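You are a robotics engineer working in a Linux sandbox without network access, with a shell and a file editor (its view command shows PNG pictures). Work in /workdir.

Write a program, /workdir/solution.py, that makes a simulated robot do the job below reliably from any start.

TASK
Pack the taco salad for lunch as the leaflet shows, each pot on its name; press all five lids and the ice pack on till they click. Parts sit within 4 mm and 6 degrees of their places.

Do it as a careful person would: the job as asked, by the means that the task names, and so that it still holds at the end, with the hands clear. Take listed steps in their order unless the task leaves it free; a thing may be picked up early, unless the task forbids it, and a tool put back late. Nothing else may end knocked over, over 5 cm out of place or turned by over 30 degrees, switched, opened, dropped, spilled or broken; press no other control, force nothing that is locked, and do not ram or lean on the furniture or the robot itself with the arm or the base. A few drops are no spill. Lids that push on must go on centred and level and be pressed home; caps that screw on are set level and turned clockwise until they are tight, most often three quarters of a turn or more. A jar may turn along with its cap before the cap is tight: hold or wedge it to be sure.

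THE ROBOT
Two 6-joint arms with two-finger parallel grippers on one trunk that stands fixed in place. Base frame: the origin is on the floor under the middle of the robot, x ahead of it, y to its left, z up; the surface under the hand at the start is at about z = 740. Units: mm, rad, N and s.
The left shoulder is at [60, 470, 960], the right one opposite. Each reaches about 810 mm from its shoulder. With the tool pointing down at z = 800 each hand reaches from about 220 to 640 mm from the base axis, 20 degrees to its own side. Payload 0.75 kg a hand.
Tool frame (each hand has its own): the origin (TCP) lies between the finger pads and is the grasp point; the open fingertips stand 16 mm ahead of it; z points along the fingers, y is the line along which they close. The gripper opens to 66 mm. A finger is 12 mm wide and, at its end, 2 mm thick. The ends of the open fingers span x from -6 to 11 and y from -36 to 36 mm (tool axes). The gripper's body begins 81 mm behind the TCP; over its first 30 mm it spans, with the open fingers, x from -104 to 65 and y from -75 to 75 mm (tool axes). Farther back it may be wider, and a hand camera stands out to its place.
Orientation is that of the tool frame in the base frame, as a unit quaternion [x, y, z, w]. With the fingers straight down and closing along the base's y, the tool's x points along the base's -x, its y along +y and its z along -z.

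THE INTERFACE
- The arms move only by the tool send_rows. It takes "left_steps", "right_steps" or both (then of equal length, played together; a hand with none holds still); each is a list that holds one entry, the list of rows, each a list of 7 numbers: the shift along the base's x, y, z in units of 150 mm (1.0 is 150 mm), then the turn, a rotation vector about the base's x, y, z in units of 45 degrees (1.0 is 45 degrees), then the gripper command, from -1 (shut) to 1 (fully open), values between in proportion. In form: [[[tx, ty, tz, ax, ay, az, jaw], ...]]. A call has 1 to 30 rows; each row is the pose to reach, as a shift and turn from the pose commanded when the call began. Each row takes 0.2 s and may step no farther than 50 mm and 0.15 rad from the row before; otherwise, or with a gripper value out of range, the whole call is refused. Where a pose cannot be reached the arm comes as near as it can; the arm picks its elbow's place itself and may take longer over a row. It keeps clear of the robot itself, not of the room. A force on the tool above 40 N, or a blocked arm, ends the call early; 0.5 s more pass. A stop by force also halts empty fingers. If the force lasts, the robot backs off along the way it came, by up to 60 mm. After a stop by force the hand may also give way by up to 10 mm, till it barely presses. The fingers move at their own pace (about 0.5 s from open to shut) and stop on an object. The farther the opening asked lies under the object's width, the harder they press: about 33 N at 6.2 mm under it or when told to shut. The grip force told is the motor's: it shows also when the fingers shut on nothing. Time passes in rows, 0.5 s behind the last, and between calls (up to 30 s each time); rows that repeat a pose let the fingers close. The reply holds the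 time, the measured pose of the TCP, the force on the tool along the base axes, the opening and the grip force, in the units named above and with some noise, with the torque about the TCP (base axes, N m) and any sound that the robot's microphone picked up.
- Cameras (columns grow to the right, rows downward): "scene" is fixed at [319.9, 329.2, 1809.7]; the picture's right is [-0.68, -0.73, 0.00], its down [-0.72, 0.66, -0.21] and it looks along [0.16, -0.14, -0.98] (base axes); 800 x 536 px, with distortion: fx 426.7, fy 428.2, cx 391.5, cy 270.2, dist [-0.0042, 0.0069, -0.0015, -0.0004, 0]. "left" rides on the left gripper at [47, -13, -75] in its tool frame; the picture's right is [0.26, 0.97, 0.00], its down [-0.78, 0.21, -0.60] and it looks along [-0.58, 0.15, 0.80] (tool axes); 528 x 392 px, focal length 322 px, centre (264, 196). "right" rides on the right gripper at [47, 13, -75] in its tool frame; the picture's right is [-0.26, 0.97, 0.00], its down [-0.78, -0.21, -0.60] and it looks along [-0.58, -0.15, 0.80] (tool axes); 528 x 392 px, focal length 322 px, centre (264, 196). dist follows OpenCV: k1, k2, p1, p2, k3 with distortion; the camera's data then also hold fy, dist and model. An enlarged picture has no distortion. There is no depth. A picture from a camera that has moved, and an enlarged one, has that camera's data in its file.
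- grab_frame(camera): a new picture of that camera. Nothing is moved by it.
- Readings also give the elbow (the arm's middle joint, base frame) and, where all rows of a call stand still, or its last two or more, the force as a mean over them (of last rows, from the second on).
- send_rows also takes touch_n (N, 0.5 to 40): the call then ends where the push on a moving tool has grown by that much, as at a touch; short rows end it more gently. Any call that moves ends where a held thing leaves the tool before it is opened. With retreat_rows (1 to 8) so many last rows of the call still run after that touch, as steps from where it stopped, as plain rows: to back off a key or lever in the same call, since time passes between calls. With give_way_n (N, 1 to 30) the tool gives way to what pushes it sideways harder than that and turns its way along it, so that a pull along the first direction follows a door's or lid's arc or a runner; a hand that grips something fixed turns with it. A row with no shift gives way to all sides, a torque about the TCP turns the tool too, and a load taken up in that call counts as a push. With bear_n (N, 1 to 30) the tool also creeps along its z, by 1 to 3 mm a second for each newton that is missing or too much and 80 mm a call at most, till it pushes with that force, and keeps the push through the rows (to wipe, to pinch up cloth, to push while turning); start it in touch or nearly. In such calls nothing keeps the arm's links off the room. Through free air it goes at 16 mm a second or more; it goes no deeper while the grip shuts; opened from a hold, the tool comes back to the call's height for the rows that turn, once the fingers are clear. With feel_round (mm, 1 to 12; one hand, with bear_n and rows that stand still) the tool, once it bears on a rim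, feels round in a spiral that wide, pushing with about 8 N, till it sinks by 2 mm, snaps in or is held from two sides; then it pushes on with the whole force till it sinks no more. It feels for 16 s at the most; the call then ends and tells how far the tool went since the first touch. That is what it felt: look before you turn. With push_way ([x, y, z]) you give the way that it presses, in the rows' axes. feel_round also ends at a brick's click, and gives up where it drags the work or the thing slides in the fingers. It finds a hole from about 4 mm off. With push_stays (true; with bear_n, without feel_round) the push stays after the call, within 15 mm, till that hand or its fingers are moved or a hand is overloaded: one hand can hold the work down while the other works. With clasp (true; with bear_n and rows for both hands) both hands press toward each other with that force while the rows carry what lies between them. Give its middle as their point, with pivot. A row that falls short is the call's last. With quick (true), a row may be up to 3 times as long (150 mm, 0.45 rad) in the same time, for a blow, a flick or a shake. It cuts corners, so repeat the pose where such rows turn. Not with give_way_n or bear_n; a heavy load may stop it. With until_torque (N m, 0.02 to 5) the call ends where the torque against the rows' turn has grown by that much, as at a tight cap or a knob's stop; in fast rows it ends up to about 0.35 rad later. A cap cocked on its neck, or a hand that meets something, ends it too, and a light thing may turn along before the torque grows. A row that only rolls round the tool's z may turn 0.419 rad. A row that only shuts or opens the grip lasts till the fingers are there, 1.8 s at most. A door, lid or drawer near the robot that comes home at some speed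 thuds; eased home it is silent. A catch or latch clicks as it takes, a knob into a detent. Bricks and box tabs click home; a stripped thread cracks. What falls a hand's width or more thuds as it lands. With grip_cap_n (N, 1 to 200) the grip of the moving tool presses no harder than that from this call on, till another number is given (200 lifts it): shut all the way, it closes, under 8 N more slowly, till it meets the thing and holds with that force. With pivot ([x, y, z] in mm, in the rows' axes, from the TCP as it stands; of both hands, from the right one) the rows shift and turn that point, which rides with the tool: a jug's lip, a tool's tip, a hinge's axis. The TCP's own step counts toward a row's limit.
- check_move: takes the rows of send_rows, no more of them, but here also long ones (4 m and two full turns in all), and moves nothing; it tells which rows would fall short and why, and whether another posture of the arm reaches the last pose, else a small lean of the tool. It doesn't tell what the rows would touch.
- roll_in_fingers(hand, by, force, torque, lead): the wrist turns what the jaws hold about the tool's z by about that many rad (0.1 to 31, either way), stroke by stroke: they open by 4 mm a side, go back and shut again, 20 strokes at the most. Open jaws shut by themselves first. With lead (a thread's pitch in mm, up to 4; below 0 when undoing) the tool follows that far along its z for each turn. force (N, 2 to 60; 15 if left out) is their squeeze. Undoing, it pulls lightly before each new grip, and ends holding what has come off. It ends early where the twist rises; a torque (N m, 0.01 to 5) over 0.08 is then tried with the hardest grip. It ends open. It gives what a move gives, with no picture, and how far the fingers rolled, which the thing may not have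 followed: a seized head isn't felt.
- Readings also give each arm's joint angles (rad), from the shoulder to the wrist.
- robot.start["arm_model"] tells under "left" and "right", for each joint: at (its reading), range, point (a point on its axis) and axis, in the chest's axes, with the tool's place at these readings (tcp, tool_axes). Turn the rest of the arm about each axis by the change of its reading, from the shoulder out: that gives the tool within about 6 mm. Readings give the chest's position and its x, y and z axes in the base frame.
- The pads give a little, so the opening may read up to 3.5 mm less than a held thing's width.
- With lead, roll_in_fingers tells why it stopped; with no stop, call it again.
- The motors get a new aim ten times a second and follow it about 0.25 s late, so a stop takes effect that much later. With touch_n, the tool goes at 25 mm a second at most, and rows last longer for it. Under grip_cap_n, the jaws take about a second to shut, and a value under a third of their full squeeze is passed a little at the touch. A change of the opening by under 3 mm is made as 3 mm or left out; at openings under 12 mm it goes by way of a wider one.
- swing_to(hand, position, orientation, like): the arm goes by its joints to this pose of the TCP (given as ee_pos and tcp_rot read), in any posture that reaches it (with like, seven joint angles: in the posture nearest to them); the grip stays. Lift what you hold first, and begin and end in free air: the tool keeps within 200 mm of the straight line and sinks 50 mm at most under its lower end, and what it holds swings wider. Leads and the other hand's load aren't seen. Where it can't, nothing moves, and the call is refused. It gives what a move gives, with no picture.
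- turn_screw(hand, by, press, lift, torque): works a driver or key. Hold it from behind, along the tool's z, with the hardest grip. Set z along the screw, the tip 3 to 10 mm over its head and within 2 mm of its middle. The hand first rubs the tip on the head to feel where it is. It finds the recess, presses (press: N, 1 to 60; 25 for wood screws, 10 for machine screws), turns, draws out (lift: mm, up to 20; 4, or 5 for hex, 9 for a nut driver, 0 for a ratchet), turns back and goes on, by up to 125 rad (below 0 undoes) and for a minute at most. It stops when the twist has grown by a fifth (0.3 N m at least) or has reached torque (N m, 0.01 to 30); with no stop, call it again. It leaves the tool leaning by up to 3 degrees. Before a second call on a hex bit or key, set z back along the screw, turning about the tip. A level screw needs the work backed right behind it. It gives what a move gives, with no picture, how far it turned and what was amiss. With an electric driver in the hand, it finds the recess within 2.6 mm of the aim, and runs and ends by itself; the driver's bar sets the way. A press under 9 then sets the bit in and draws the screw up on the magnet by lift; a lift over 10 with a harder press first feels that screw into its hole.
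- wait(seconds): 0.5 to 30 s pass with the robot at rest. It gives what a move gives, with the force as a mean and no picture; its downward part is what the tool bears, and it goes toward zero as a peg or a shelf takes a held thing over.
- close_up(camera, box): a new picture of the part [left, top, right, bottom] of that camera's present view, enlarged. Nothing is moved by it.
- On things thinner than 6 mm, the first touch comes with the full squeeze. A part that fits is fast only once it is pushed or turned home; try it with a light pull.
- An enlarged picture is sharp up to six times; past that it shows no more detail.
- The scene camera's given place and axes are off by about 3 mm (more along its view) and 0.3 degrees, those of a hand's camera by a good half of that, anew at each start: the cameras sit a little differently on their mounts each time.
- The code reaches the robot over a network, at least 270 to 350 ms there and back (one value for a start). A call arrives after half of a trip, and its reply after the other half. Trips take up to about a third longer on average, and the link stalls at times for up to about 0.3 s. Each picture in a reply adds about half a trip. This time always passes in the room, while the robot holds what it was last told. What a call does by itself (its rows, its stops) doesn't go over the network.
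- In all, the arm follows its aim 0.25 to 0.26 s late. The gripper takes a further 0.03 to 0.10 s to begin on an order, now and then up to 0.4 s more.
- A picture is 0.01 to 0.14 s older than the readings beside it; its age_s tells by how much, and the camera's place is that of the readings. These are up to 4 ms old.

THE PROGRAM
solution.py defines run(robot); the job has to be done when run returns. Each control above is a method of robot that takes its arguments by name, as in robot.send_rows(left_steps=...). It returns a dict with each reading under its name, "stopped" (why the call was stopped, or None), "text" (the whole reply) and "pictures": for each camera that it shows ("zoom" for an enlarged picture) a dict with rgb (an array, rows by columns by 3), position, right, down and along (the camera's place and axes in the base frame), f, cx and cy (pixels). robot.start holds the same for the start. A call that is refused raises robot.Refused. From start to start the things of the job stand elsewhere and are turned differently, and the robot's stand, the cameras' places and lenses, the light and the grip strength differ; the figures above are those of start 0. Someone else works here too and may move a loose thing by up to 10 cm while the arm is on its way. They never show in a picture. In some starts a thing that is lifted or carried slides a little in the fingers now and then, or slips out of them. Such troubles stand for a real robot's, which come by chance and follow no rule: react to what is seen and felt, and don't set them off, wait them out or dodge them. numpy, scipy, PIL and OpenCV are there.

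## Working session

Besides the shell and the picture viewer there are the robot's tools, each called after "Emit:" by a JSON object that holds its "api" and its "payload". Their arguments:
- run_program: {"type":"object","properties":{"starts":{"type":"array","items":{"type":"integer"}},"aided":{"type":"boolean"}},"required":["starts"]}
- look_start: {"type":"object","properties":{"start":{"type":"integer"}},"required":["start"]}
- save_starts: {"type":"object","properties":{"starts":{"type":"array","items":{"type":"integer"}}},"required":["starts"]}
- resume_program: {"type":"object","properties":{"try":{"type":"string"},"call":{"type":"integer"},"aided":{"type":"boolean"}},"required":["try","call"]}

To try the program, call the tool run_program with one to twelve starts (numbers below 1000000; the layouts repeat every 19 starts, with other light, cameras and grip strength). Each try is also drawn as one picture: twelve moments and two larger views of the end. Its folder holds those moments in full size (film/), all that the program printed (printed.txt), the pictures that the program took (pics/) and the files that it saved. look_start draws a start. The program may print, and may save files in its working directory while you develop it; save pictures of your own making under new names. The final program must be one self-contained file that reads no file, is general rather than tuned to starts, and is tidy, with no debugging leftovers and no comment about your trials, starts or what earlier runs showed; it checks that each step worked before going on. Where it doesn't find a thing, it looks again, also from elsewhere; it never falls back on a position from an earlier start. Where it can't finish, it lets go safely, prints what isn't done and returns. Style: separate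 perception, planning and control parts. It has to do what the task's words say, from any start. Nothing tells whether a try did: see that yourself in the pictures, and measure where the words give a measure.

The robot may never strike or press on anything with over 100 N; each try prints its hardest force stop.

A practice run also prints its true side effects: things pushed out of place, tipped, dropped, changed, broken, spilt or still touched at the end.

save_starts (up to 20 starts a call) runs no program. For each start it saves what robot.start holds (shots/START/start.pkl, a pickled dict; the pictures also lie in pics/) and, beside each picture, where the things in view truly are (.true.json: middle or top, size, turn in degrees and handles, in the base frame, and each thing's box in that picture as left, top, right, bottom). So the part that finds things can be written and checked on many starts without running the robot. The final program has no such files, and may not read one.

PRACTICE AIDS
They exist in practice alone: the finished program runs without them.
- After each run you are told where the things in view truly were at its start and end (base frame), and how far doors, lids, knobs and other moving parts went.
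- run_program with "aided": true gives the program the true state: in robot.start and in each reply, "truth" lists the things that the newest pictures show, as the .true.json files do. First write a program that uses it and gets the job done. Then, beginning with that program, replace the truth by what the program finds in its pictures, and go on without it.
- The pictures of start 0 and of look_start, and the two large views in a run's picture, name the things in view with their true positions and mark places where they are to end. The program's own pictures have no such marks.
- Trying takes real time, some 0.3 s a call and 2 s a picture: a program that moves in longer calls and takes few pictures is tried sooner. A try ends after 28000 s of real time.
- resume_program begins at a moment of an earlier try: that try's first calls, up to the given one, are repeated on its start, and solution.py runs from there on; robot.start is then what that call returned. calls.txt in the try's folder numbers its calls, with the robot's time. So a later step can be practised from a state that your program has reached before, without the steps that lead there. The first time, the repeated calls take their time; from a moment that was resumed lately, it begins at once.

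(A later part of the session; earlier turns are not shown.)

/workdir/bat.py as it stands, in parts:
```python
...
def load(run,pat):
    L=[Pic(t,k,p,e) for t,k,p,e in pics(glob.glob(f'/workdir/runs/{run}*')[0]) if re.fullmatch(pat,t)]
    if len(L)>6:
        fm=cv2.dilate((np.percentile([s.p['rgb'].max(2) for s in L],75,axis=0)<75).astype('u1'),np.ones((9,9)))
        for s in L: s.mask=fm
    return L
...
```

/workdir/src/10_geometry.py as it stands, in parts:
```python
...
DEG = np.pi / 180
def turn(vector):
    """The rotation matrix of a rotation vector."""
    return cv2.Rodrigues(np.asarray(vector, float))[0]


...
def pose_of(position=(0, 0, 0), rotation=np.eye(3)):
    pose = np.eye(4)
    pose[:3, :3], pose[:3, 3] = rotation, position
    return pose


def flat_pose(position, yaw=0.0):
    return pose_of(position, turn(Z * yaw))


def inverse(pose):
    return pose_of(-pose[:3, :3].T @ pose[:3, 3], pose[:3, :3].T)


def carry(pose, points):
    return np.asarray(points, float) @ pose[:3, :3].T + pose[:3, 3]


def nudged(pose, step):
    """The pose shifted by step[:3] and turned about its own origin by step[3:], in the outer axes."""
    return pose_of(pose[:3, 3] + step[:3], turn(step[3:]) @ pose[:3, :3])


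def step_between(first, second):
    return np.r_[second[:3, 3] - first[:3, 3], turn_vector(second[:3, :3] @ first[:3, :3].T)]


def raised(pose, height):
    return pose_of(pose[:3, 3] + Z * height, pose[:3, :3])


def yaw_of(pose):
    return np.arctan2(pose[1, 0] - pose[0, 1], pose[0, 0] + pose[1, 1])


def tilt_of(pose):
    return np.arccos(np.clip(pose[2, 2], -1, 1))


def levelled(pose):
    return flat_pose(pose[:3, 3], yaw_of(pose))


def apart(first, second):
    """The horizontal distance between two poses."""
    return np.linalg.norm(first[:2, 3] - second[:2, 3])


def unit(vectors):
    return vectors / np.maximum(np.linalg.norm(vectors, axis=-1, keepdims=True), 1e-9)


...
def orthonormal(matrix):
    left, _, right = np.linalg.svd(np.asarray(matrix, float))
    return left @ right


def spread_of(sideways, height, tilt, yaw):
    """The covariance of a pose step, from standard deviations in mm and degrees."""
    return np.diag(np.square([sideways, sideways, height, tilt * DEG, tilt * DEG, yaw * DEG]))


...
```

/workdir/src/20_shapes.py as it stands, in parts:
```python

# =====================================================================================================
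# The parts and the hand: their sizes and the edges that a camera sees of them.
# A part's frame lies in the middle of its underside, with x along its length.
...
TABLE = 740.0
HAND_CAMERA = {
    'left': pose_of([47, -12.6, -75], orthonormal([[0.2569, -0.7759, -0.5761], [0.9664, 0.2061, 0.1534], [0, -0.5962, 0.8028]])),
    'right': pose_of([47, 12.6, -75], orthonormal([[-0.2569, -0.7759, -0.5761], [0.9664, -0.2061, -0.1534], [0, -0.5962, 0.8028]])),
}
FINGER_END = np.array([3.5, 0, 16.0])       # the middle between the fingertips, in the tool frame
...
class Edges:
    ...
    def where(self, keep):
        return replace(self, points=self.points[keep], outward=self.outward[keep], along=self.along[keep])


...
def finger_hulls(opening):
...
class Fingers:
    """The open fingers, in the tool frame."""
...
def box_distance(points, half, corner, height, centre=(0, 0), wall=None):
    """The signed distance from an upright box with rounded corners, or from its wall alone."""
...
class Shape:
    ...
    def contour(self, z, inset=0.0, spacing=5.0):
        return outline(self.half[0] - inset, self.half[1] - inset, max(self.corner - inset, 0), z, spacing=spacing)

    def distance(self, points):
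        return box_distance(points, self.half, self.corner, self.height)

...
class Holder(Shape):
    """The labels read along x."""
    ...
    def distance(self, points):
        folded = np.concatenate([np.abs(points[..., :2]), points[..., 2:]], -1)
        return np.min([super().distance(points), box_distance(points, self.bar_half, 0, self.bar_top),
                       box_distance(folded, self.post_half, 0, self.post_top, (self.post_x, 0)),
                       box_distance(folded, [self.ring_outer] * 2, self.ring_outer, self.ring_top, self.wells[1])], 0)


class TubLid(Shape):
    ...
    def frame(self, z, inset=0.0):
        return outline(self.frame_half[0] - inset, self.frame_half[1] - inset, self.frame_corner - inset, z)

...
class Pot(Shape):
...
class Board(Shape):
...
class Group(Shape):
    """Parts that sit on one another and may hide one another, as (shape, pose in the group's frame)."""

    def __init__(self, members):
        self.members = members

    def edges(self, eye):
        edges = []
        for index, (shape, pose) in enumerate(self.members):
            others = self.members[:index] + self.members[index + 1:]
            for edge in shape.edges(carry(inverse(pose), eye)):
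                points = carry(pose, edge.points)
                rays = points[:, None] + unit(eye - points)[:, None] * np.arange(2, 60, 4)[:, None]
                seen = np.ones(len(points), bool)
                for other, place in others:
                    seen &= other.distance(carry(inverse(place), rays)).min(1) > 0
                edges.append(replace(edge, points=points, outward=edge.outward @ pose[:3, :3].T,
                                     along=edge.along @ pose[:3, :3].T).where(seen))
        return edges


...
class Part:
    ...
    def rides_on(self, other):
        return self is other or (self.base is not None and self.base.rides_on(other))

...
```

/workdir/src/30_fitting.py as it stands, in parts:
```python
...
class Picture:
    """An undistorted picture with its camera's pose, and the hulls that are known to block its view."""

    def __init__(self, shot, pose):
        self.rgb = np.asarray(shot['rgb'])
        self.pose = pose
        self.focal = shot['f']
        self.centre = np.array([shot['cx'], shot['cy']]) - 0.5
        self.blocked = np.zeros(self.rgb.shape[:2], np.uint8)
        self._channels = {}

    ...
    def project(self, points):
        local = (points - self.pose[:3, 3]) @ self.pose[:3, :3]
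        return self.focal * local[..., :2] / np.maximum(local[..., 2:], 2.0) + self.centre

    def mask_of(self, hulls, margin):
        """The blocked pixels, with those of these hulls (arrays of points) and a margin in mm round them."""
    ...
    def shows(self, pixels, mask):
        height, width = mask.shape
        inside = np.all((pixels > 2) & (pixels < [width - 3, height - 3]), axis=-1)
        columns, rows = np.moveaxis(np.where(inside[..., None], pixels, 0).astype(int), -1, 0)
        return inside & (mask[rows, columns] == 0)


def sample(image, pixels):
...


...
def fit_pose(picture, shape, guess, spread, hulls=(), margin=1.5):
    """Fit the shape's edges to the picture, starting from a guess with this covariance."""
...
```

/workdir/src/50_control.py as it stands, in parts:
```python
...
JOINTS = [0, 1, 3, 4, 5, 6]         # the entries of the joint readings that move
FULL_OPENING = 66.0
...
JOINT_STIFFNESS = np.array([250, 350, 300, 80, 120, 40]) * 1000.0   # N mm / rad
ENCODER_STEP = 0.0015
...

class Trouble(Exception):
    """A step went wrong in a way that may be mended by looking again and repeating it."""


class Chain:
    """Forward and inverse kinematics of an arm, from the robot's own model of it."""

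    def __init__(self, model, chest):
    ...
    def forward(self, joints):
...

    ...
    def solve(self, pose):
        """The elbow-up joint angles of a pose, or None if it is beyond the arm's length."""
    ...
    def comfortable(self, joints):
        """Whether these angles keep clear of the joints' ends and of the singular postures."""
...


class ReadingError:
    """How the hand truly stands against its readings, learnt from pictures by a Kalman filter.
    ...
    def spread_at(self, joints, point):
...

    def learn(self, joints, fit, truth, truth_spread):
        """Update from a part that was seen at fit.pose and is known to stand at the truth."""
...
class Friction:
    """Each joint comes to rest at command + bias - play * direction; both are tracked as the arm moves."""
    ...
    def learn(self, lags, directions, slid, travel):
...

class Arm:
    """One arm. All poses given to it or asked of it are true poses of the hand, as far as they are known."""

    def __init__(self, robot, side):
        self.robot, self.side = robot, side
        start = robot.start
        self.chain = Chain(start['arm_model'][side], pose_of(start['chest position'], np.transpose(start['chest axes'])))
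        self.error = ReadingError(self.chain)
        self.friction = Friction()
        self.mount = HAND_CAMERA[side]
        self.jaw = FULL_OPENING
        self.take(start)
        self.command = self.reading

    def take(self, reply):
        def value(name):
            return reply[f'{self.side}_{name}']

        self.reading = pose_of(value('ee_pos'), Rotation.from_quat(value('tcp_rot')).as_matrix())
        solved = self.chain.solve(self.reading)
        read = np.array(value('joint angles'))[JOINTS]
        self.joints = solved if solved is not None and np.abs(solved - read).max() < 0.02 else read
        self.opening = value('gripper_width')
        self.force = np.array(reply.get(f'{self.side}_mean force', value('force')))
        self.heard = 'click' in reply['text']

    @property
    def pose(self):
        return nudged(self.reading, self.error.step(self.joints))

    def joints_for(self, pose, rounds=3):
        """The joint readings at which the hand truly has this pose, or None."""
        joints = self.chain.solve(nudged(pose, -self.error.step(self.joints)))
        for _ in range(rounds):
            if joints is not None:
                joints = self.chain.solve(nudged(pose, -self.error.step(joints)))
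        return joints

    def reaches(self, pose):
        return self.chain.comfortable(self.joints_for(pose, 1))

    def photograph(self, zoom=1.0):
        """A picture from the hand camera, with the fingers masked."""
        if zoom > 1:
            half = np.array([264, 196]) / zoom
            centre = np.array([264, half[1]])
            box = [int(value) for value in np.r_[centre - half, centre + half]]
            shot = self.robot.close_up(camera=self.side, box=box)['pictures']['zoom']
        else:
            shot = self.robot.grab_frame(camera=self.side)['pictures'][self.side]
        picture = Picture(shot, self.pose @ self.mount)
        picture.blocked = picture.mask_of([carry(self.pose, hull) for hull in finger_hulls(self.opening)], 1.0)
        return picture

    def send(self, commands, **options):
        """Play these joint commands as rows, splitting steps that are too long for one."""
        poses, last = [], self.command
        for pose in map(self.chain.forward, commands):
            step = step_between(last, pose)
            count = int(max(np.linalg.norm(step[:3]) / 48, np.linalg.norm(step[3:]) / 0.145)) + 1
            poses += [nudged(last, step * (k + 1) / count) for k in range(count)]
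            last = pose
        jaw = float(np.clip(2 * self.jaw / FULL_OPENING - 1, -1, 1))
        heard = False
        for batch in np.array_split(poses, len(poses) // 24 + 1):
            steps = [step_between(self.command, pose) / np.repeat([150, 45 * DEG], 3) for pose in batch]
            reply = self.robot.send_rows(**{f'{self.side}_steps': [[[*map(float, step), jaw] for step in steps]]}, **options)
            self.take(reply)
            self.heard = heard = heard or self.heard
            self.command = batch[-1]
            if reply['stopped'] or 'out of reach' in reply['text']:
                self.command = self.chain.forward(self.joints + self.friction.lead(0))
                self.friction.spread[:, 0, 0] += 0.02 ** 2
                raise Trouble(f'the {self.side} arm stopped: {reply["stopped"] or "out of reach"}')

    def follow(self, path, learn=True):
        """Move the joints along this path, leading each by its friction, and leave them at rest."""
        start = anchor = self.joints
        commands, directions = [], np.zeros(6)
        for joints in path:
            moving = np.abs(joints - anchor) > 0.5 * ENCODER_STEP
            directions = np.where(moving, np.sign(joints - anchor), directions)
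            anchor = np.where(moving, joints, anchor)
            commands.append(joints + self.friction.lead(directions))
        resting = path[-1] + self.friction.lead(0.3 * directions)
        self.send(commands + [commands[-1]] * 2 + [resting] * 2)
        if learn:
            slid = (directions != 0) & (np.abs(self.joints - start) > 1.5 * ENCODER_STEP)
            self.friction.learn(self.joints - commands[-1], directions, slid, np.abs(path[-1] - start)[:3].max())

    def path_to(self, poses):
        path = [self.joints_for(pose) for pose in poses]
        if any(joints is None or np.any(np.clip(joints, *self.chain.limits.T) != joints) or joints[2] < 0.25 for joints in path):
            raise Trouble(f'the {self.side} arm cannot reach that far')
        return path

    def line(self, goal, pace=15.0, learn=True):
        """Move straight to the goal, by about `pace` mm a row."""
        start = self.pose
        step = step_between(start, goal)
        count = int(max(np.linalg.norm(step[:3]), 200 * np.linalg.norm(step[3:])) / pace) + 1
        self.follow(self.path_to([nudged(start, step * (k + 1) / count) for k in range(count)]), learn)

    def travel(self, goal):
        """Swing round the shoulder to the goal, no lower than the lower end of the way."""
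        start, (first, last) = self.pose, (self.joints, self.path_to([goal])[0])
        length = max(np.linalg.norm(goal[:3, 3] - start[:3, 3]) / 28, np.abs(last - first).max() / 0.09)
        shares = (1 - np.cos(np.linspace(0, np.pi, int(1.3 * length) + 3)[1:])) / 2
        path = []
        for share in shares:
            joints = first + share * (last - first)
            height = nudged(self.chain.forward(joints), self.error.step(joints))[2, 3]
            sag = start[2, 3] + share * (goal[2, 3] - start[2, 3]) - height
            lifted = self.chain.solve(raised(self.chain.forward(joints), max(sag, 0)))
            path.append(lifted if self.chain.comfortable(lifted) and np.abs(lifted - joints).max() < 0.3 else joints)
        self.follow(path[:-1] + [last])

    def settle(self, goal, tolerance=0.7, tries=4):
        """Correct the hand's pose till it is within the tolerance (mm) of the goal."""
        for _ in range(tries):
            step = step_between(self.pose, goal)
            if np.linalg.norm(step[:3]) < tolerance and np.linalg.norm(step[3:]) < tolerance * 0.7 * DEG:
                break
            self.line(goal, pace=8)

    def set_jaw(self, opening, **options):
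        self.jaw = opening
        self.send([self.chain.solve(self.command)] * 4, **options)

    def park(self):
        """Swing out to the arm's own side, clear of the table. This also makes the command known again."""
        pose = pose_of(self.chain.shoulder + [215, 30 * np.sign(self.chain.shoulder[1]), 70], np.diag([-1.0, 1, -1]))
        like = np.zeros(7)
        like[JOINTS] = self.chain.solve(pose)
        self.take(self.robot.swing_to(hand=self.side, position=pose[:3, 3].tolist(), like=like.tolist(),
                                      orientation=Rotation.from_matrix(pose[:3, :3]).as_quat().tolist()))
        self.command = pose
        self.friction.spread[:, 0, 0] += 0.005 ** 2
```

```bash
cd /workdir && python3 - <<'EOF'
s=open('src/30_fitting.py').read()
s=s.replace('''    def __init__(self, shot, pose):
        self.rgb = np.asarray(shot['rgb'])
        self.pose = pose
''','''    def __init__(self, shot, pose=None):
        self.rgb = np.asarray(shot['rgb'])
        if pose is None:
            pose = pose_of(shot['position'], orthonormal(np.transpose([shot['right'], shot['down'], shot['along']])))
        self.pose = pose
''')
open('src/30_fitting.py','w').write(s)

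s=open('src/50_control.py').read()
s=s.replace('''class Trouble(Exception):
    """A step went wrong in a way that may be mended by looking again and repeating it."""


''','')
a=s.index("class Arm:")
s=s[:a]+'''class Arm:
    """One arm. All poses given to it or asked of it are true poses of the hand, as far as they are known."""

    def __init__(self, robot, side):
        self.robot, self.side = robot, side
        start = robot.start
        self.chain = Chain(start['arm_model'][side], pose_of(start['chest position'], np.transpose(start['chest axes'])))
        self.error = ReadingError(self.chain)
        self.friction = Friction()
        self.mount = HAND_CAMERA[side]
        self.jaw = FULL_OPENING
        self.load = self.held = None        # the part in the hand, and its pose in the hand's frame
        self.clicks = 0
        self.parked = False
        self.take(start)
        self.command = self.reading

    def take(self, reply):
        def value(name):
            return reply[f'{self.side}_{name}']

        self.reading = pose_of(value('ee_pos'), Rotation.from_quat(value('tcp_rot')).as_matrix())
        solved = self.chain.solve(self.reading)
        read = np.array(value('joint angles'))[JOINTS]
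        self.joints = solved if solved is not None and np.abs(solved - read).max() < 0.02 else read
        self.opening = value('gripper_width')
        self.force = np.array(reply.get(f'{self.side}_mean force', value('force')))
        self.clicks += 'click' in reply['text']

    @property
    def pose(self):
        return nudged(self.reading, self.error.step(self.joints))

    def joints_for(self, pose, rounds=3):
        """The joint readings at which the hand truly has this pose, or None."""
        joints = self.chain.solve(pose)
        if joints is None:
            joints = self.chain.solve(pose_of(0.85 * pose[:3, 3] + 0.15 * self.chain.shoulder, pose[:3, :3]))
        for _ in range(rounds):
            if joints is not None:
                joints = self.chain.solve(nudged(pose, -self.error.step(joints)))
        return joints

    def strain(self, pose):
        """How awkward the pose is for this arm; infinite if it is out of reach."""
        joints = self.joints_for(pose, 1)
        if not self.chain.comfortable(joints):
            return np.inf
        return (max(0.8 - joints[2], 0) / 0.25) ** 2 + (max(0.5 - joints[4], 0) / 0.2) ** 2 + (joints[5] / 2.5) ** 2

    def within_reach(self, pose):
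        """The pose, drawn toward the shoulder or pushed away from it as little as it takes to reach it."""
        inward = unit((self.chain.shoulder - pose[:3, 3]) * [1, 1, 0])
        for shift in sorted(np.arange(-120, 160, 4), key=abs):
            shifted = pose_of(pose[:3, 3] + shift * inward, pose[:3, :3])
            if self.strain(shifted) < np.inf:
                return shifted
        raise Trouble(f'the {self.side} arm cannot take that pose')

    def photograph(self):
        """A picture from the hand camera, with the fingers masked."""
        picture = Picture(self.robot.grab_frame(camera=self.side)['pictures'][self.side], self.pose @ self.mount)
        picture.blocked = picture.mask_of([carry(self.pose, hull) for hull in finger_hulls(self.opening)], 1.0)
        return picture

    def play(self, commands, **options):
        """Send these commanded poses as rows, splitting steps that are too long for one."""
        poses, last = [], self.command
        for pose in commands:
            step = step_between(last, pose)
            count = int(max(np.linalg.norm(step[:3]) / 48, np.linalg.norm(step[3:]) / 0.145)) + 1
            poses += [nudged(last, step * (k + 1) / count) for k in range(count)]
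            last = pose
        jaw = float(np.clip(2 * self.jaw / FULL_OPENING - 1, -1, 1))
        self.parked = False
        for batch in np.array_split(poses, len(poses) // 25 + 1):
            steps = [step_between(self.command, pose) / np.repeat([150, 45 * DEG], 3) for pose in batch]
            reply = self.robot.send_rows(**{f'{self.side}_steps': [[[*map(float, step), jaw] for step in steps]]}, **options)
            self.take(reply)
            self.command = batch[-1]
            if reply['stopped'] or 'out of reach' in reply['text']:
                self.command = self.chain.forward(self.joints + self.friction.lead(0))
                self.friction.spread[:, 0, 0] += 0.02 ** 2
                raise Trouble(f'the {self.side} arm stopped: {reply["stopped"] or "out of reach"}')

    def follow(self, path, free=True):
        """Move the joints along this path, leading each by its friction, and leave them at rest.
        A move through free air also teaches the friction."""
        start = anchor = self.joints
        commands, directions = [], np.zeros(6)
        for joints in path:
            moving = np.abs(joints - anchor) > 0.5 * ENCODER_STEP
            directions = np.where(moving, np.sign(joints - anchor), directions)
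            anchor = np.where(moving, joints, anchor)
            commands.append(joints + self.friction.lead(directions))
        resting = path[-1] + self.friction.lead(0.3 * directions)
        self.play([self.chain.forward(joints) for joints in commands + [commands[-1]] * 2 + [resting] * 2])
        if free:
            slid = (directions != 0) & (np.abs(self.joints - start) > 1.5 * ENCODER_STEP)
            self.friction.learn(self.joints - commands[-1], directions, slid, np.abs(path[-1] - start)[:3].max())

    def path_to(self, poses):
        path = [self.joints_for(pose) for pose in poses]
        if any(joints is None or np.any(np.clip(joints, *self.chain.limits.T) != joints) or joints[2] < 0.25 for joints in path):
            raise Trouble(f'the {self.side} arm cannot reach that far')
        return path

    def line(self, goal, pace=15.0, free=True):
        """Move straight to the goal, by about `pace` mm a row."""
        start = self.pose
        step = step_between(start, goal)
        count = int(max(np.linalg.norm(step[:3]), 200 * np.linalg.norm(step[3:])) / pace) + 1
        self.follow(self.path_to([nudged(start, step * (k + 1) / count) for k in range(count)]), free)

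    def travel(self, goal):
        """Swing round the shoulder to the goal, no lower than the straight way there."""
        start, first, last = self.pose, self.joints, self.path_to([goal])[0]
        length = max(np.linalg.norm(goal[:3, 3] - start[:3, 3]) / 28, np.abs(last - first).max() / 0.1)
        path = []
        for share in (1 - np.cos(np.linspace(0, np.pi, int(1.3 * length) + 3)[1:-1])) / 2:
            joints = first + share * (last - first)
            height = nudged(self.chain.forward(joints), self.error.step(joints))[2, 3]
            sag = start[2, 3] + share * (goal[2, 3] - start[2, 3]) - height
            lifted = self.chain.solve(raised(self.chain.forward(joints), max(sag, 0)))
            path.append(lifted if self.chain.comfortable(lifted) and np.abs(lifted - joints).max() < 0.3 else joints)
        self.follow(path + [last])

    def settle(self, goal, tolerance=0.8, point=FINGER_END, tries=4):
        """Go to the goal and correct till this point of the hand is within the tolerance (mm) sideways."""
        for _ in range(tries):
            miss = carry(goal, point) - carry(self.pose, point)
            turned = np.linalg.norm(step_between(self.pose, goal)[3:])
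            if np.linalg.norm(miss * [1, 1, 0.5]) < tolerance and turned < tolerance * 0.8 * DEG:
                break
            self.line(goal, pace=10)

    def lower(self, goal, stride=6.0):
        """Go down to the goal in short moves till something stops the hand; return the height left."""
        while True:
            left = max(self.pose[2, 3] - goal[2, 3] - stride, 0)
            self.line(raised(goal, left), pace=4, free=False)
            short = self.pose[2, 3] - goal[2, 3]
            if left == 0 or short - left > 0.5 * stride:
                return short

    def push(self, over, force):
        """Press straight down with this force, while the hand keeps its place over that pose."""
        joints = self.path_to([raised(over, self.pose[2, 3] - over[2, 3])])[0]
        jacobian = self.chain.jacobian(joints)
        sinking = np.linalg.solve(jacobian, np.r_[-Z, 0, 0, 0])
        torques = jacobian.T @ np.r_[-force * Z, np.cross(over[:3, :3] @ FINGER_END, -force * Z)]
        lead = self.friction.lead(np.clip(sinking / 0.0005, -1, 1))
        self.play([self.chain.forward(joints + lead + torques / JOINT_STIFFNESS)] * 4)

    def set_jaw(self, opening, squeeze=200):
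        if opening != self.jaw:
            self.jaw = opening
            self.play([self.command] * 4, grip_cap_n=squeeze)

    def park_pose(self):
        return pose_of(self.chain.shoulder + [215, 30 * np.sign(self.chain.shoulder[1]), 70], hand_rotation(0, 0))

    def park(self):
        """Swing out to the arm's own side, clear of the table. This also makes the command known again."""
        pose, like = self.park_pose(), np.zeros(7)
        like[JOINTS] = self.chain.solve(pose)
        self.take(self.robot.swing_to(hand=self.side, position=pose[:3, 3].tolist(), like=like.tolist(),
                                      orientation=Rotation.from_matrix(pose[:3, :3]).as_quat().tolist()))
        self.command, self.parked = pose, True
        self.friction.spread[:, 0, 0] += 0.005 ** 2
'''
open('src/50_control.py','w').write(s)

s=open('src/10_geometry.py').read()
s=s.replace('''def spread_of(''','''def hand_rotation(heading, lean):
    """Fingers down, closing across the heading and leaning toward it, with the camera behind them."""
    return turn(Z * heading) @ turn(-Y * lean) @ np.diag([-1.0, 1, -1])


def spread_of(''')
s=s.replace('''# =====================================================================================================
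# Geometry.''','''
class Trouble(Exception):
    """A step went wrong in a way that may be mended by looking again and repeating it."""


# =====================================================================================================
# Geometry.''')
open('src/10_geometry.py','w').write(s)
EOF
cat > src/40_finding.py <<'EOF'


# =====================================================================================================
# Perception: finding the parts on the table
# =====================================================================================================

WORK_AREA = np.array([[200.0, -520], [880, 600]])
LOOKING_DOWN = np.array([[0, -1.0, 0], [-1, 0, 0], [0, 0, -1]])


def view_from_above(pictures, area, z, scale):
    """Pictures from one place, joined and turned as if the camera had looked straight down on this area;
    a pixel spans `scale` mm at the height z."""
    eye = pictures[0].pose[:3, 3]
    x, y = np.meshgrid(*(np.arange(high, low, -scale) for low, high in area.T), indexing='ij')
    points = np.dstack([x, y, np.full_like(x, z)])
    rgb, blocked = np.zeros(points.shape, np.uint8), np.ones(x.shape, np.uint8)
    for picture in pictures:
        pixels = picture.project(points)
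        shown = picture.shows(pixels, picture.blocked) & ((points - eye) @ picture.pose[:3, 2] > 10)
        rgb[shown], blocked[shown] = sample(picture.rgb, pixels)[shown], 0
    cy, cx = (area[1] - eye[:2]) / scale + 0.5
    view = Picture(dict(rgb=rgb, f=(eye[2] - z) / scale, cx=cx, cy=cy), pose_of(eye, LOOKING_DOWN))
    view.blocked = blocked
    return view


def scan_table(robot, scale=0.8):
    """A sharp view of the whole work area, made of enlarged pictures from the scene camera."""
    whole = Picture(robot.grab_frame(camera='scene')['pictures']['scene'])
    size = np.array(whole.rgb.shape[1::-1])
    grid = np.array(list(itertools.product(*np.linspace(*WORK_AREA, 15).T, [TABLE])))
    pixels = np.clip(whole.project(grid), 0, size)
    zoom = np.linalg.norm(whole.pose[:3, 3] - grid.mean(0)) / whole.focal / scale
    tile = size / np.clip(zoom, 1, 5)
    low, span = pixels.min(0), np.maximum(np.ptp(pixels, axis=0) - tile, 0)
    counts = np.ceil(span / (0.94 * tile)).astype(int) + 1
    pictures = []
    for corner in itertools.product(*map(np.linspace, low, low + span, counts)):
        corner = np.minimum(corner, size - tile)
        if np.any(np.all((pixels >= corner) & (pixels <= corner + tile), 1)):
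            box = [int(value) for value in np.r_[corner, corner + tile]]
            pictures.append(Picture(robot.close_up(camera='scene', box=box)['pictures']['zoom']))
    return view_from_above(pictures, WORK_AREA, TABLE, scale)
EOF
cat > src/45_sight.py <<'EOF'


# =====================================================================================================
# Perception: measuring with the hand cameras
# =====================================================================================================

ROUGH, FAIR, FINE = 7.0, 2.5, 0.8       # how well a part's place is known beforehand, mm


def doubt_about(shape, sideways, height, tilt):
    """The covariance of a part's pose; a round part has no turn to find."""
    yaw = 0.01 if len(shape.turns) > 2 else sideways / shape.half[0] / DEG
    return spread_of(sideways, height, tilt, yaw)


def calibrate_mount(arm):
    """Find where the camera sits on the hand, from the open fingers in its picture."""
    picture = Picture(arm.robot.grab_frame(camera=arm.side)['pictures'][arm.side], HAND_CAMERA[arm.side])
    fit = fit_pose(picture, Fingers(arm.opening), np.eye(4), spread_of(2, 2, 0.25, 0.25))
    if fit.support > 0.6:
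        arm.mount = inverse(fit.pose) @ HAND_CAMERA[arm.side]
    return fit.support > 0.6


def calibrate_readings(arm, part):
    """Learn the arm's reading error from a large part that lies flat on the table."""
    known = spread_of(2, 0.3, 0.05, 0.5)
    spread = arm.error.spread_at(arm.joints, part.pose[:3, 3]) + known
    picture = arm.photograph()
    fit = max((fit_pose(picture, part.shape, part.pose @ flat_pose([0, 0, 0], yaw), spread) for yaw in part.shape.turns),
              key=lambda fit: fit.found)
    good = fit.support > 0.7 and fit.found > 80
    if good:
        turns = [part.pose @ flat_pose([0, 0, 0], yaw) for yaw in part.shape.turns]
        arm.error.learn(arm.joints, fit, min(turns, key=lambda pose: -pose[:3, 0] @ fit.pose[:3, 0]), known)
    return good


def load_hulls(arm):
    return [] if arm.load is None else arm.load.shape.hulls(arm.pose @ arm.held)


def outward_shape(part, parts):
    """What is seen of a part: itself, or for the holder also all that sits on it."""
    if not isinstance(part.shape, Holder):
        return part.shape
    return Group([(other.shape, inverse(part.pose) @ other.pose) for other in parts if other.rides_on(part)])


def measure(arm, picture, part, parts, doubt, loose=False):
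    """Correct the part's pose from the picture; return whether it was seen there.
    A loose part may lie aslant or at another height than was thought."""
    shape = outward_shape(part, parts)
    if part.base is not None and not isinstance(part.shape, Holder) and not isinstance(part.shape, TubLid):
        shape = Group([(part.shape, np.eye(4))], [(other.shape, inverse(part.pose) @ other.pose) for other in parts
                                                  if other is not part and other.base is not None])
    hulls = load_hulls(arm)
    level = doubt_about(part.shape, doubt, 4 if loose else min(doubt, 2), 0.25)
    fit = fit_pose(picture, shape, levelled(part.pose), level, hulls)
    if loose:
        aslant = fit_pose(picture, shape, part.pose, doubt_about(part.shape, doubt, 4, 8), hulls)
        if tilt_of(aslant.pose) > 2.5 * DEG and aslant.support > fit.support + 0.03:
            fit = aslant
    if fit.support < 0.6 or fit.found < 20:
        return False
    part.pose = fit.pose
    return True


def measure_load(arm, picture):
    """Correct the pose of the part in the hand; return whether it was seen there."""
    shape, pose = arm.load.shape, arm.pose
    fits = []
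    for sideways, tilt in ((1.5, 1.5), (5, 7)):
        fits.append(fit_pose(picture, shape, pose @ arm.held, doubt_about(shape, sideways, sideways, tilt)))
        if fits[-1].support > 0.8:
            break
    fit = max(fits, key=lambda fit: fit.support)
    if fit.support < 0.5 or fit.found < 10:
        return False
    arm.held = inverse(pose) @ fit.pose
    return True
EOF
python3 - <<'EOF'
s=open('/workdir/src/20_shapes.py').read()
s=s.replace('''    """Parts that sit on one another and may hide one another, as (shape, pose in the group's frame)."""

    def __init__(self, members):
        self.members = members
''','''    """Parts that may hide one another, and others that may hide them, as (shape, pose in the group's frame)."""

    def __init__(self, members, bystanders=()):
        self.members, self.bystanders = members, list(bystanders)
''').replace("others = self.members[:index] + self.members[index + 1:]","others = self.members[:index] + self.members[index + 1:] + self.bystanders")
open('/workdir/src/20_shapes.py','w').write(s)
EOF
cat > src/60_planning.py <<'EOF'


# =====================================================================================================
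# Planning: how to hold each part, which arm carries it, and where there is room
# =====================================================================================================

LEANS = np.array([0, 6, 12, 18, 24, 30, 36, 42]) * DEG
EASY_REACH = 545.0          # from the shoulder, with the fingers straight down
RELAY_COST = 6.0


@dataclass
class Handle:
    """A place where the fingers can take a part, in the part's frame."""
    point: tuple            # the fingers' middle line passes through it
    low: float              # the height of the fingertips
    width: float
    opening: float          # of the fingers as they come and go
    squeeze: float
    headings: tuple = (0.0,)
    most_lean: float = 31 * DEG
    cost: float = 0.0
    exact: bool = True      # whether the part is held steadily enough to be fitted

    def grips(self):
        for lean, heading in itertools.product(LEANS[LEANS <= self.most_lean], self.headings):
            rotation = hand_rotation(heading, lean)
            tip = self.point + rotation[:, 2] * (self.point[2] - self.low - 5 * np.sin(lean)) / np.cos(lean)
            yield Grip(self, pose_of(tip - rotation @ FINGER_END, rotation), self.cost + (lean / (20 * DEG)) ** 2)


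@dataclass
class Grip:
    handle: Handle
    hand: np.ndarray        # the hand's pose in the part's frame
    cost: float

    def turned(self, yaw):
        return replace(self, hand=flat_pose([0, 0, 0], yaw) @ self.hand)


SIDEWAYS = (np.pi / 2, -np.pi / 2)
HANDLES = {
    Holder: [Handle((0, 0, 26), 4.5, 11.4, 28, 200, most_lean=19 * DEG)],
    Pot: [Handle((0, 0, 34), 26, 46, 58, 14)],
    PotLid: [Handle((0, 0, 7), 2, 53.3, 64, 20)],
    Fork: [Handle((-8, 0, 7), 1.5, 11, 24, 20, (0, np.pi))],
    IcePack: [Handle((0, 0, 15), 9, 46, 60, 200)],
    TubLid: [Handle((0, 0, 17), 12.5, 53.3, 66, 200),
             Handle((-35, 0, 17), 12.5, 53.3, 66, 200, most_lean=43 * DEG, cost=2, exact=False),
             Handle((-57, 0, 17), 12.5, 3, 24, 200, SIDEWAYS, 43 * DEG, cost=3, exact=False)],
    Tub: [Handle((x, -79, 82), 72, 2, 24, 200, (0, np.pi), cost=abs(x) / 40) for x in (-60, -30, 0, 30, 60)]
    + [Handle((-99, y, 82), 72, 2, 24, 200, SIDEWAYS, cost=abs(y) / 40) for y in (-45, 0, 45)],
}


@dataclass
class Carry:
    """An arm takes a part with a grip and sets it down, turned by so much from the pose asked for."""
    arm: Arm
    grip: Grip
    turn: float
    cost: float


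def hand_points(opening):
    """Points on the outside of the hand, in the tool frame."""
    blade = [[3.5 + x * (6 + 0.19 * up), opening / 2 + y * (2 + 0.41 * up), 16 - up]
             for up in np.arange(0, 45, 2.0) for x in (-1, 0, 1) for y in (0, 1)]
    carriage = list(itertools.product(np.linspace(-21, 21, 4), opening / 2 + np.linspace(10, 42, 5), [-34]))
    camera = list(itertools.product([30, 50, 68], np.linspace(0, 35, 3), [-66]))
    body = list(itertools.product(np.linspace(-104, 65, 9), np.linspace(0, 75, 4), [-81]))
    points = np.array(blade + carriage + camera + body)
    return np.vstack([points, points * [1, -1, 1]])


def clearance(hand, opening, obstacles):
    points = carry(hand, hand_points(opening))
    near = [part for part in obstacles if apart(part.pose, hand) < 150 + np.hypot(*part.shape.half)]
    return min([points[:, 2].min() - TABLE] + [part.distance(points).min() for part in near])


def pose_cost(arm, hand, opening, obstacles):
    """How awkward and how cramped it is for the hand to come down to this pose."""
    if np.linalg.norm(hand[:3, 3] - 200 * hand[:3, 2] - arm.chain.shoulder) > 630:
        return np.inf
    strain = arm.strain(raised(hand, 45))
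    if strain == np.inf or arm.strain(hand) == np.inf:
        return np.inf
    room = clearance(hand, opening, obstacles)
    return strain + max(6 - room, 0) ** 2 / 12 + 5 * max(-room, 0) if room > -3 else np.inf


def easiest_turn(arm, pose, grip, turns, obstacles):
    return min((pose_cost(arm, pose @ grip.turned(yaw).hand, grip.handle.opening, obstacles), yaw) for yaw in turns)


def plan_carry(arms, shape, source, target, obstacles, exact=True, turns=None):
    """The easiest way for one of these arms to take the part from the source to the target, or None."""
    grips = [grip for handle in HANDLES[type(shape)] if handle.exact or not exact for grip in handle.grips()]
    best = Carry(None, None, 0, np.inf)
    for grip, arm in itertools.product(sorted(grips, key=lambda grip: grip.cost), arms):
        if grip.cost < best.cost:
            taking, first = easiest_turn(arm, source, grip, shape.turns, obstacles)
            if grip.cost + taking < best.cost:
                setting, second = easiest_turn(arm, target, grip, turns or shape.turns, obstacles)
                if grip.cost + taking + setting < best.cost:
                    best = Carry(arm, grip.turned(first), second - first, grip.cost + taking + setting)
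    return best if best.arm else None


def plan_poke(arms, point, obstacles):
    """The arm, and the hand's pose, to touch this point from above with the shut fingertips."""
    options = []
    for grip in Handle(Z, 0, 0, 0, 0).grips():
        for arm in arms:
            cost, yaw = easiest_turn(arm, pose_of(point), grip, Pot.turns, obstacles)
            options.append((cost + grip.cost, arm, pose_of(point) @ grip.turned(yaw).hand))
    cost, arm, hand = min(options, key=lambda option: option[0])
    if cost == np.inf:
        raise Trouble('no hand can get at the place to press')
    return arm, hand


def footprint_room(shape, places, yaw, obstacles):
    """For each place, the least gap between the part's outline and these things, seen from above."""
    edge = carry(flat_pose([0, 0, 0], yaw), np.vstack([shape.contour(0, spacing=12)[0], shape.contour(0, min(shape.half) / 2, 25)[0]]))
    room = np.full(len(places), np.inf)
    for other in obstacles:
        local = carry(inverse(levelled(other.pose)), np.c_[places, np.zeros(len(places))][:, None] + edge) * [1, 1, 0]
        room = np.minimum(room, box_distance(local, other.shape.half, other.shape.corner, 1e3).min(1))
    return room


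def known_table(parts):
    """The corners of the stretch of table that the things themselves show to be there."""
    points = np.vstack([carry(part.pose, part.shape.contour(0)[0]) for part in parts])[:, :2]
    return points.min(0), points.max(0)


def places_on_table(shape, yaw, bounds, spacing):
    extent = np.abs(turn(Z * yaw)[:2, :2]) @ shape.half
    return np.array(list(itertools.product(*(np.arange(low, high, spacing) for low, high in zip(bounds[0] + extent, bounds[1] - extent)))))


def overreach(arm, places):
    return np.maximum(np.linalg.norm(places - arm.chain.shoulder[:2], axis=-1) - EASY_REACH, 0)


def plan_tub_place(arms, tub, obstacles, bounds):
    """Where to draw the tub so that the left arm, and if it can be the right one too, works in it at ease."""
    def awkwardness(places, yaw):
        wells = places[:, None] + Holder.wells @ turn(Z * yaw)[:2, :2].T
        left, right = (((overreach(arm, wells).max(1) / 50) ** 2) for arm in arms)
        return 2 * left + np.minimum(right, RELAY_COST + 3)

    here, heading = tub.pose[:2, 3], yaw_of(tub.pose)
    margin = min(14, footprint_room(tub.shape, here[None], heading, obstacles)[0] - 0.5)
    best, least = None, awkwardness(here[None], heading)[0] - 1.5
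    for swivel in np.array([0, -12, 12, -24, 24]) * DEG:
        places = places_on_table(tub.shape, heading + swivel, bounds, 12)
        places = places[np.linalg.norm(places - here, axis=1) < 260]
        room = footprint_room(tub.shape, places, heading + swivel, obstacles)
        for share in np.linspace(0.1, 0.9, 7):
            way = footprint_room(tub.shape, here + share * (places - here), heading + share * swivel, obstacles)
            room = np.where(way < margin, -1, room)
        costs = (awkwardness(places, heading + swivel) + np.linalg.norm(places - here, axis=1) / 200 + abs(swivel) * 3
                 + (np.maximum(30 - room, 0) / 15) ** 2 + np.where(room < 14, np.inf, 0))
        if len(costs) and costs.min() < least:
            best, least = flat_pose([*places[np.argmin(costs)], tub.pose[2, 3]], heading + swivel), costs.min()
    return best


def resting_places(shape, yaw, obstacles, bounds):
    """Free places, with their height, where the part would lie flat on the table or on a board."""
    boards = [other for other in obstacles if isinstance(other.shape, Board)]
    places = places_on_table(shape, yaw, bounds, 15)
    places = places[footprint_room(shape, places, yaw, [other for other in obstacles if other not in boards]) > 16]
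    heights = np.where(footprint_room(shape, places, yaw, boards) > 6, TABLE, np.nan)
    edge = carry(flat_pose([0, 0, 0], yaw), shape.contour(0, spacing=8)[0])
    for board in boards:
        centres = np.c_[places, np.full(len(places), TABLE)]
        borne = np.mean(board.distance(centres[:, None] + edge) < -4, 1) >= (0.5 if isinstance(shape, TubLid) else 1)
        middle = box_distance(carry(inverse(board.pose), centres), board.shape.half, 0, 1e3)
        heights[borne & (middle < -0.6 * min(shape.half))] = TABLE + Board.height
    return np.c_[places, heights][np.isfinite(heights)]


def plan_relay(arms, shape, source, target, obstacles, bounds):
    """A place to set the part down on its way, so that it can be taken again with a better grip or by the
    other arm. Returns the whole cost, the first carry and the place, or None."""
    giver = min(arms, key=lambda arm: overreach(arm, source[:2, 3]))
    taker = min(arms, key=lambda arm: overreach(arm, target[:2, 3]))
    options = []
    for yaw in [0.0] if len(shape.turns) > 2 else np.arange(0, 2 * np.pi / len(shape.turns), 15 * DEG):
        places = resting_places(shape, yaw, obstacles, bounds)
        ways = unit(places[:, :2] - taker.chain.shoulder[:2])
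        help_of_lean = 1 if len(shape.turns) > 2 else np.maximum(np.abs(ways @ [np.cos(yaw), np.sin(yaw)]), 0.2)
        costs = np.hypot(overreach(giver, places[:, :2]), overreach(taker, places[:, :2]) / help_of_lean)
        costs += np.linalg.norm(places[:, :2] - target[:2, 3], axis=1) / 20
        options += [(costs[k], flat_pose(places[k], yaw)) for k in np.argsort(costs)[:12:3]]
    plans = []
    for _, place in sorted(options, key=lambda option: option[0]):
        first = plan_carry([giver], shape, source, place, obstacles, exact=False)
        second = first and plan_carry([taker], shape, place, target, obstacles)
        if second:
            plans.append((first.cost + second.cost, first, place))
            if len(plans) > 8:
                break
    return min(plans, key=lambda plan: plan[0], default=None)
EOF
```

```text
(no output)
```

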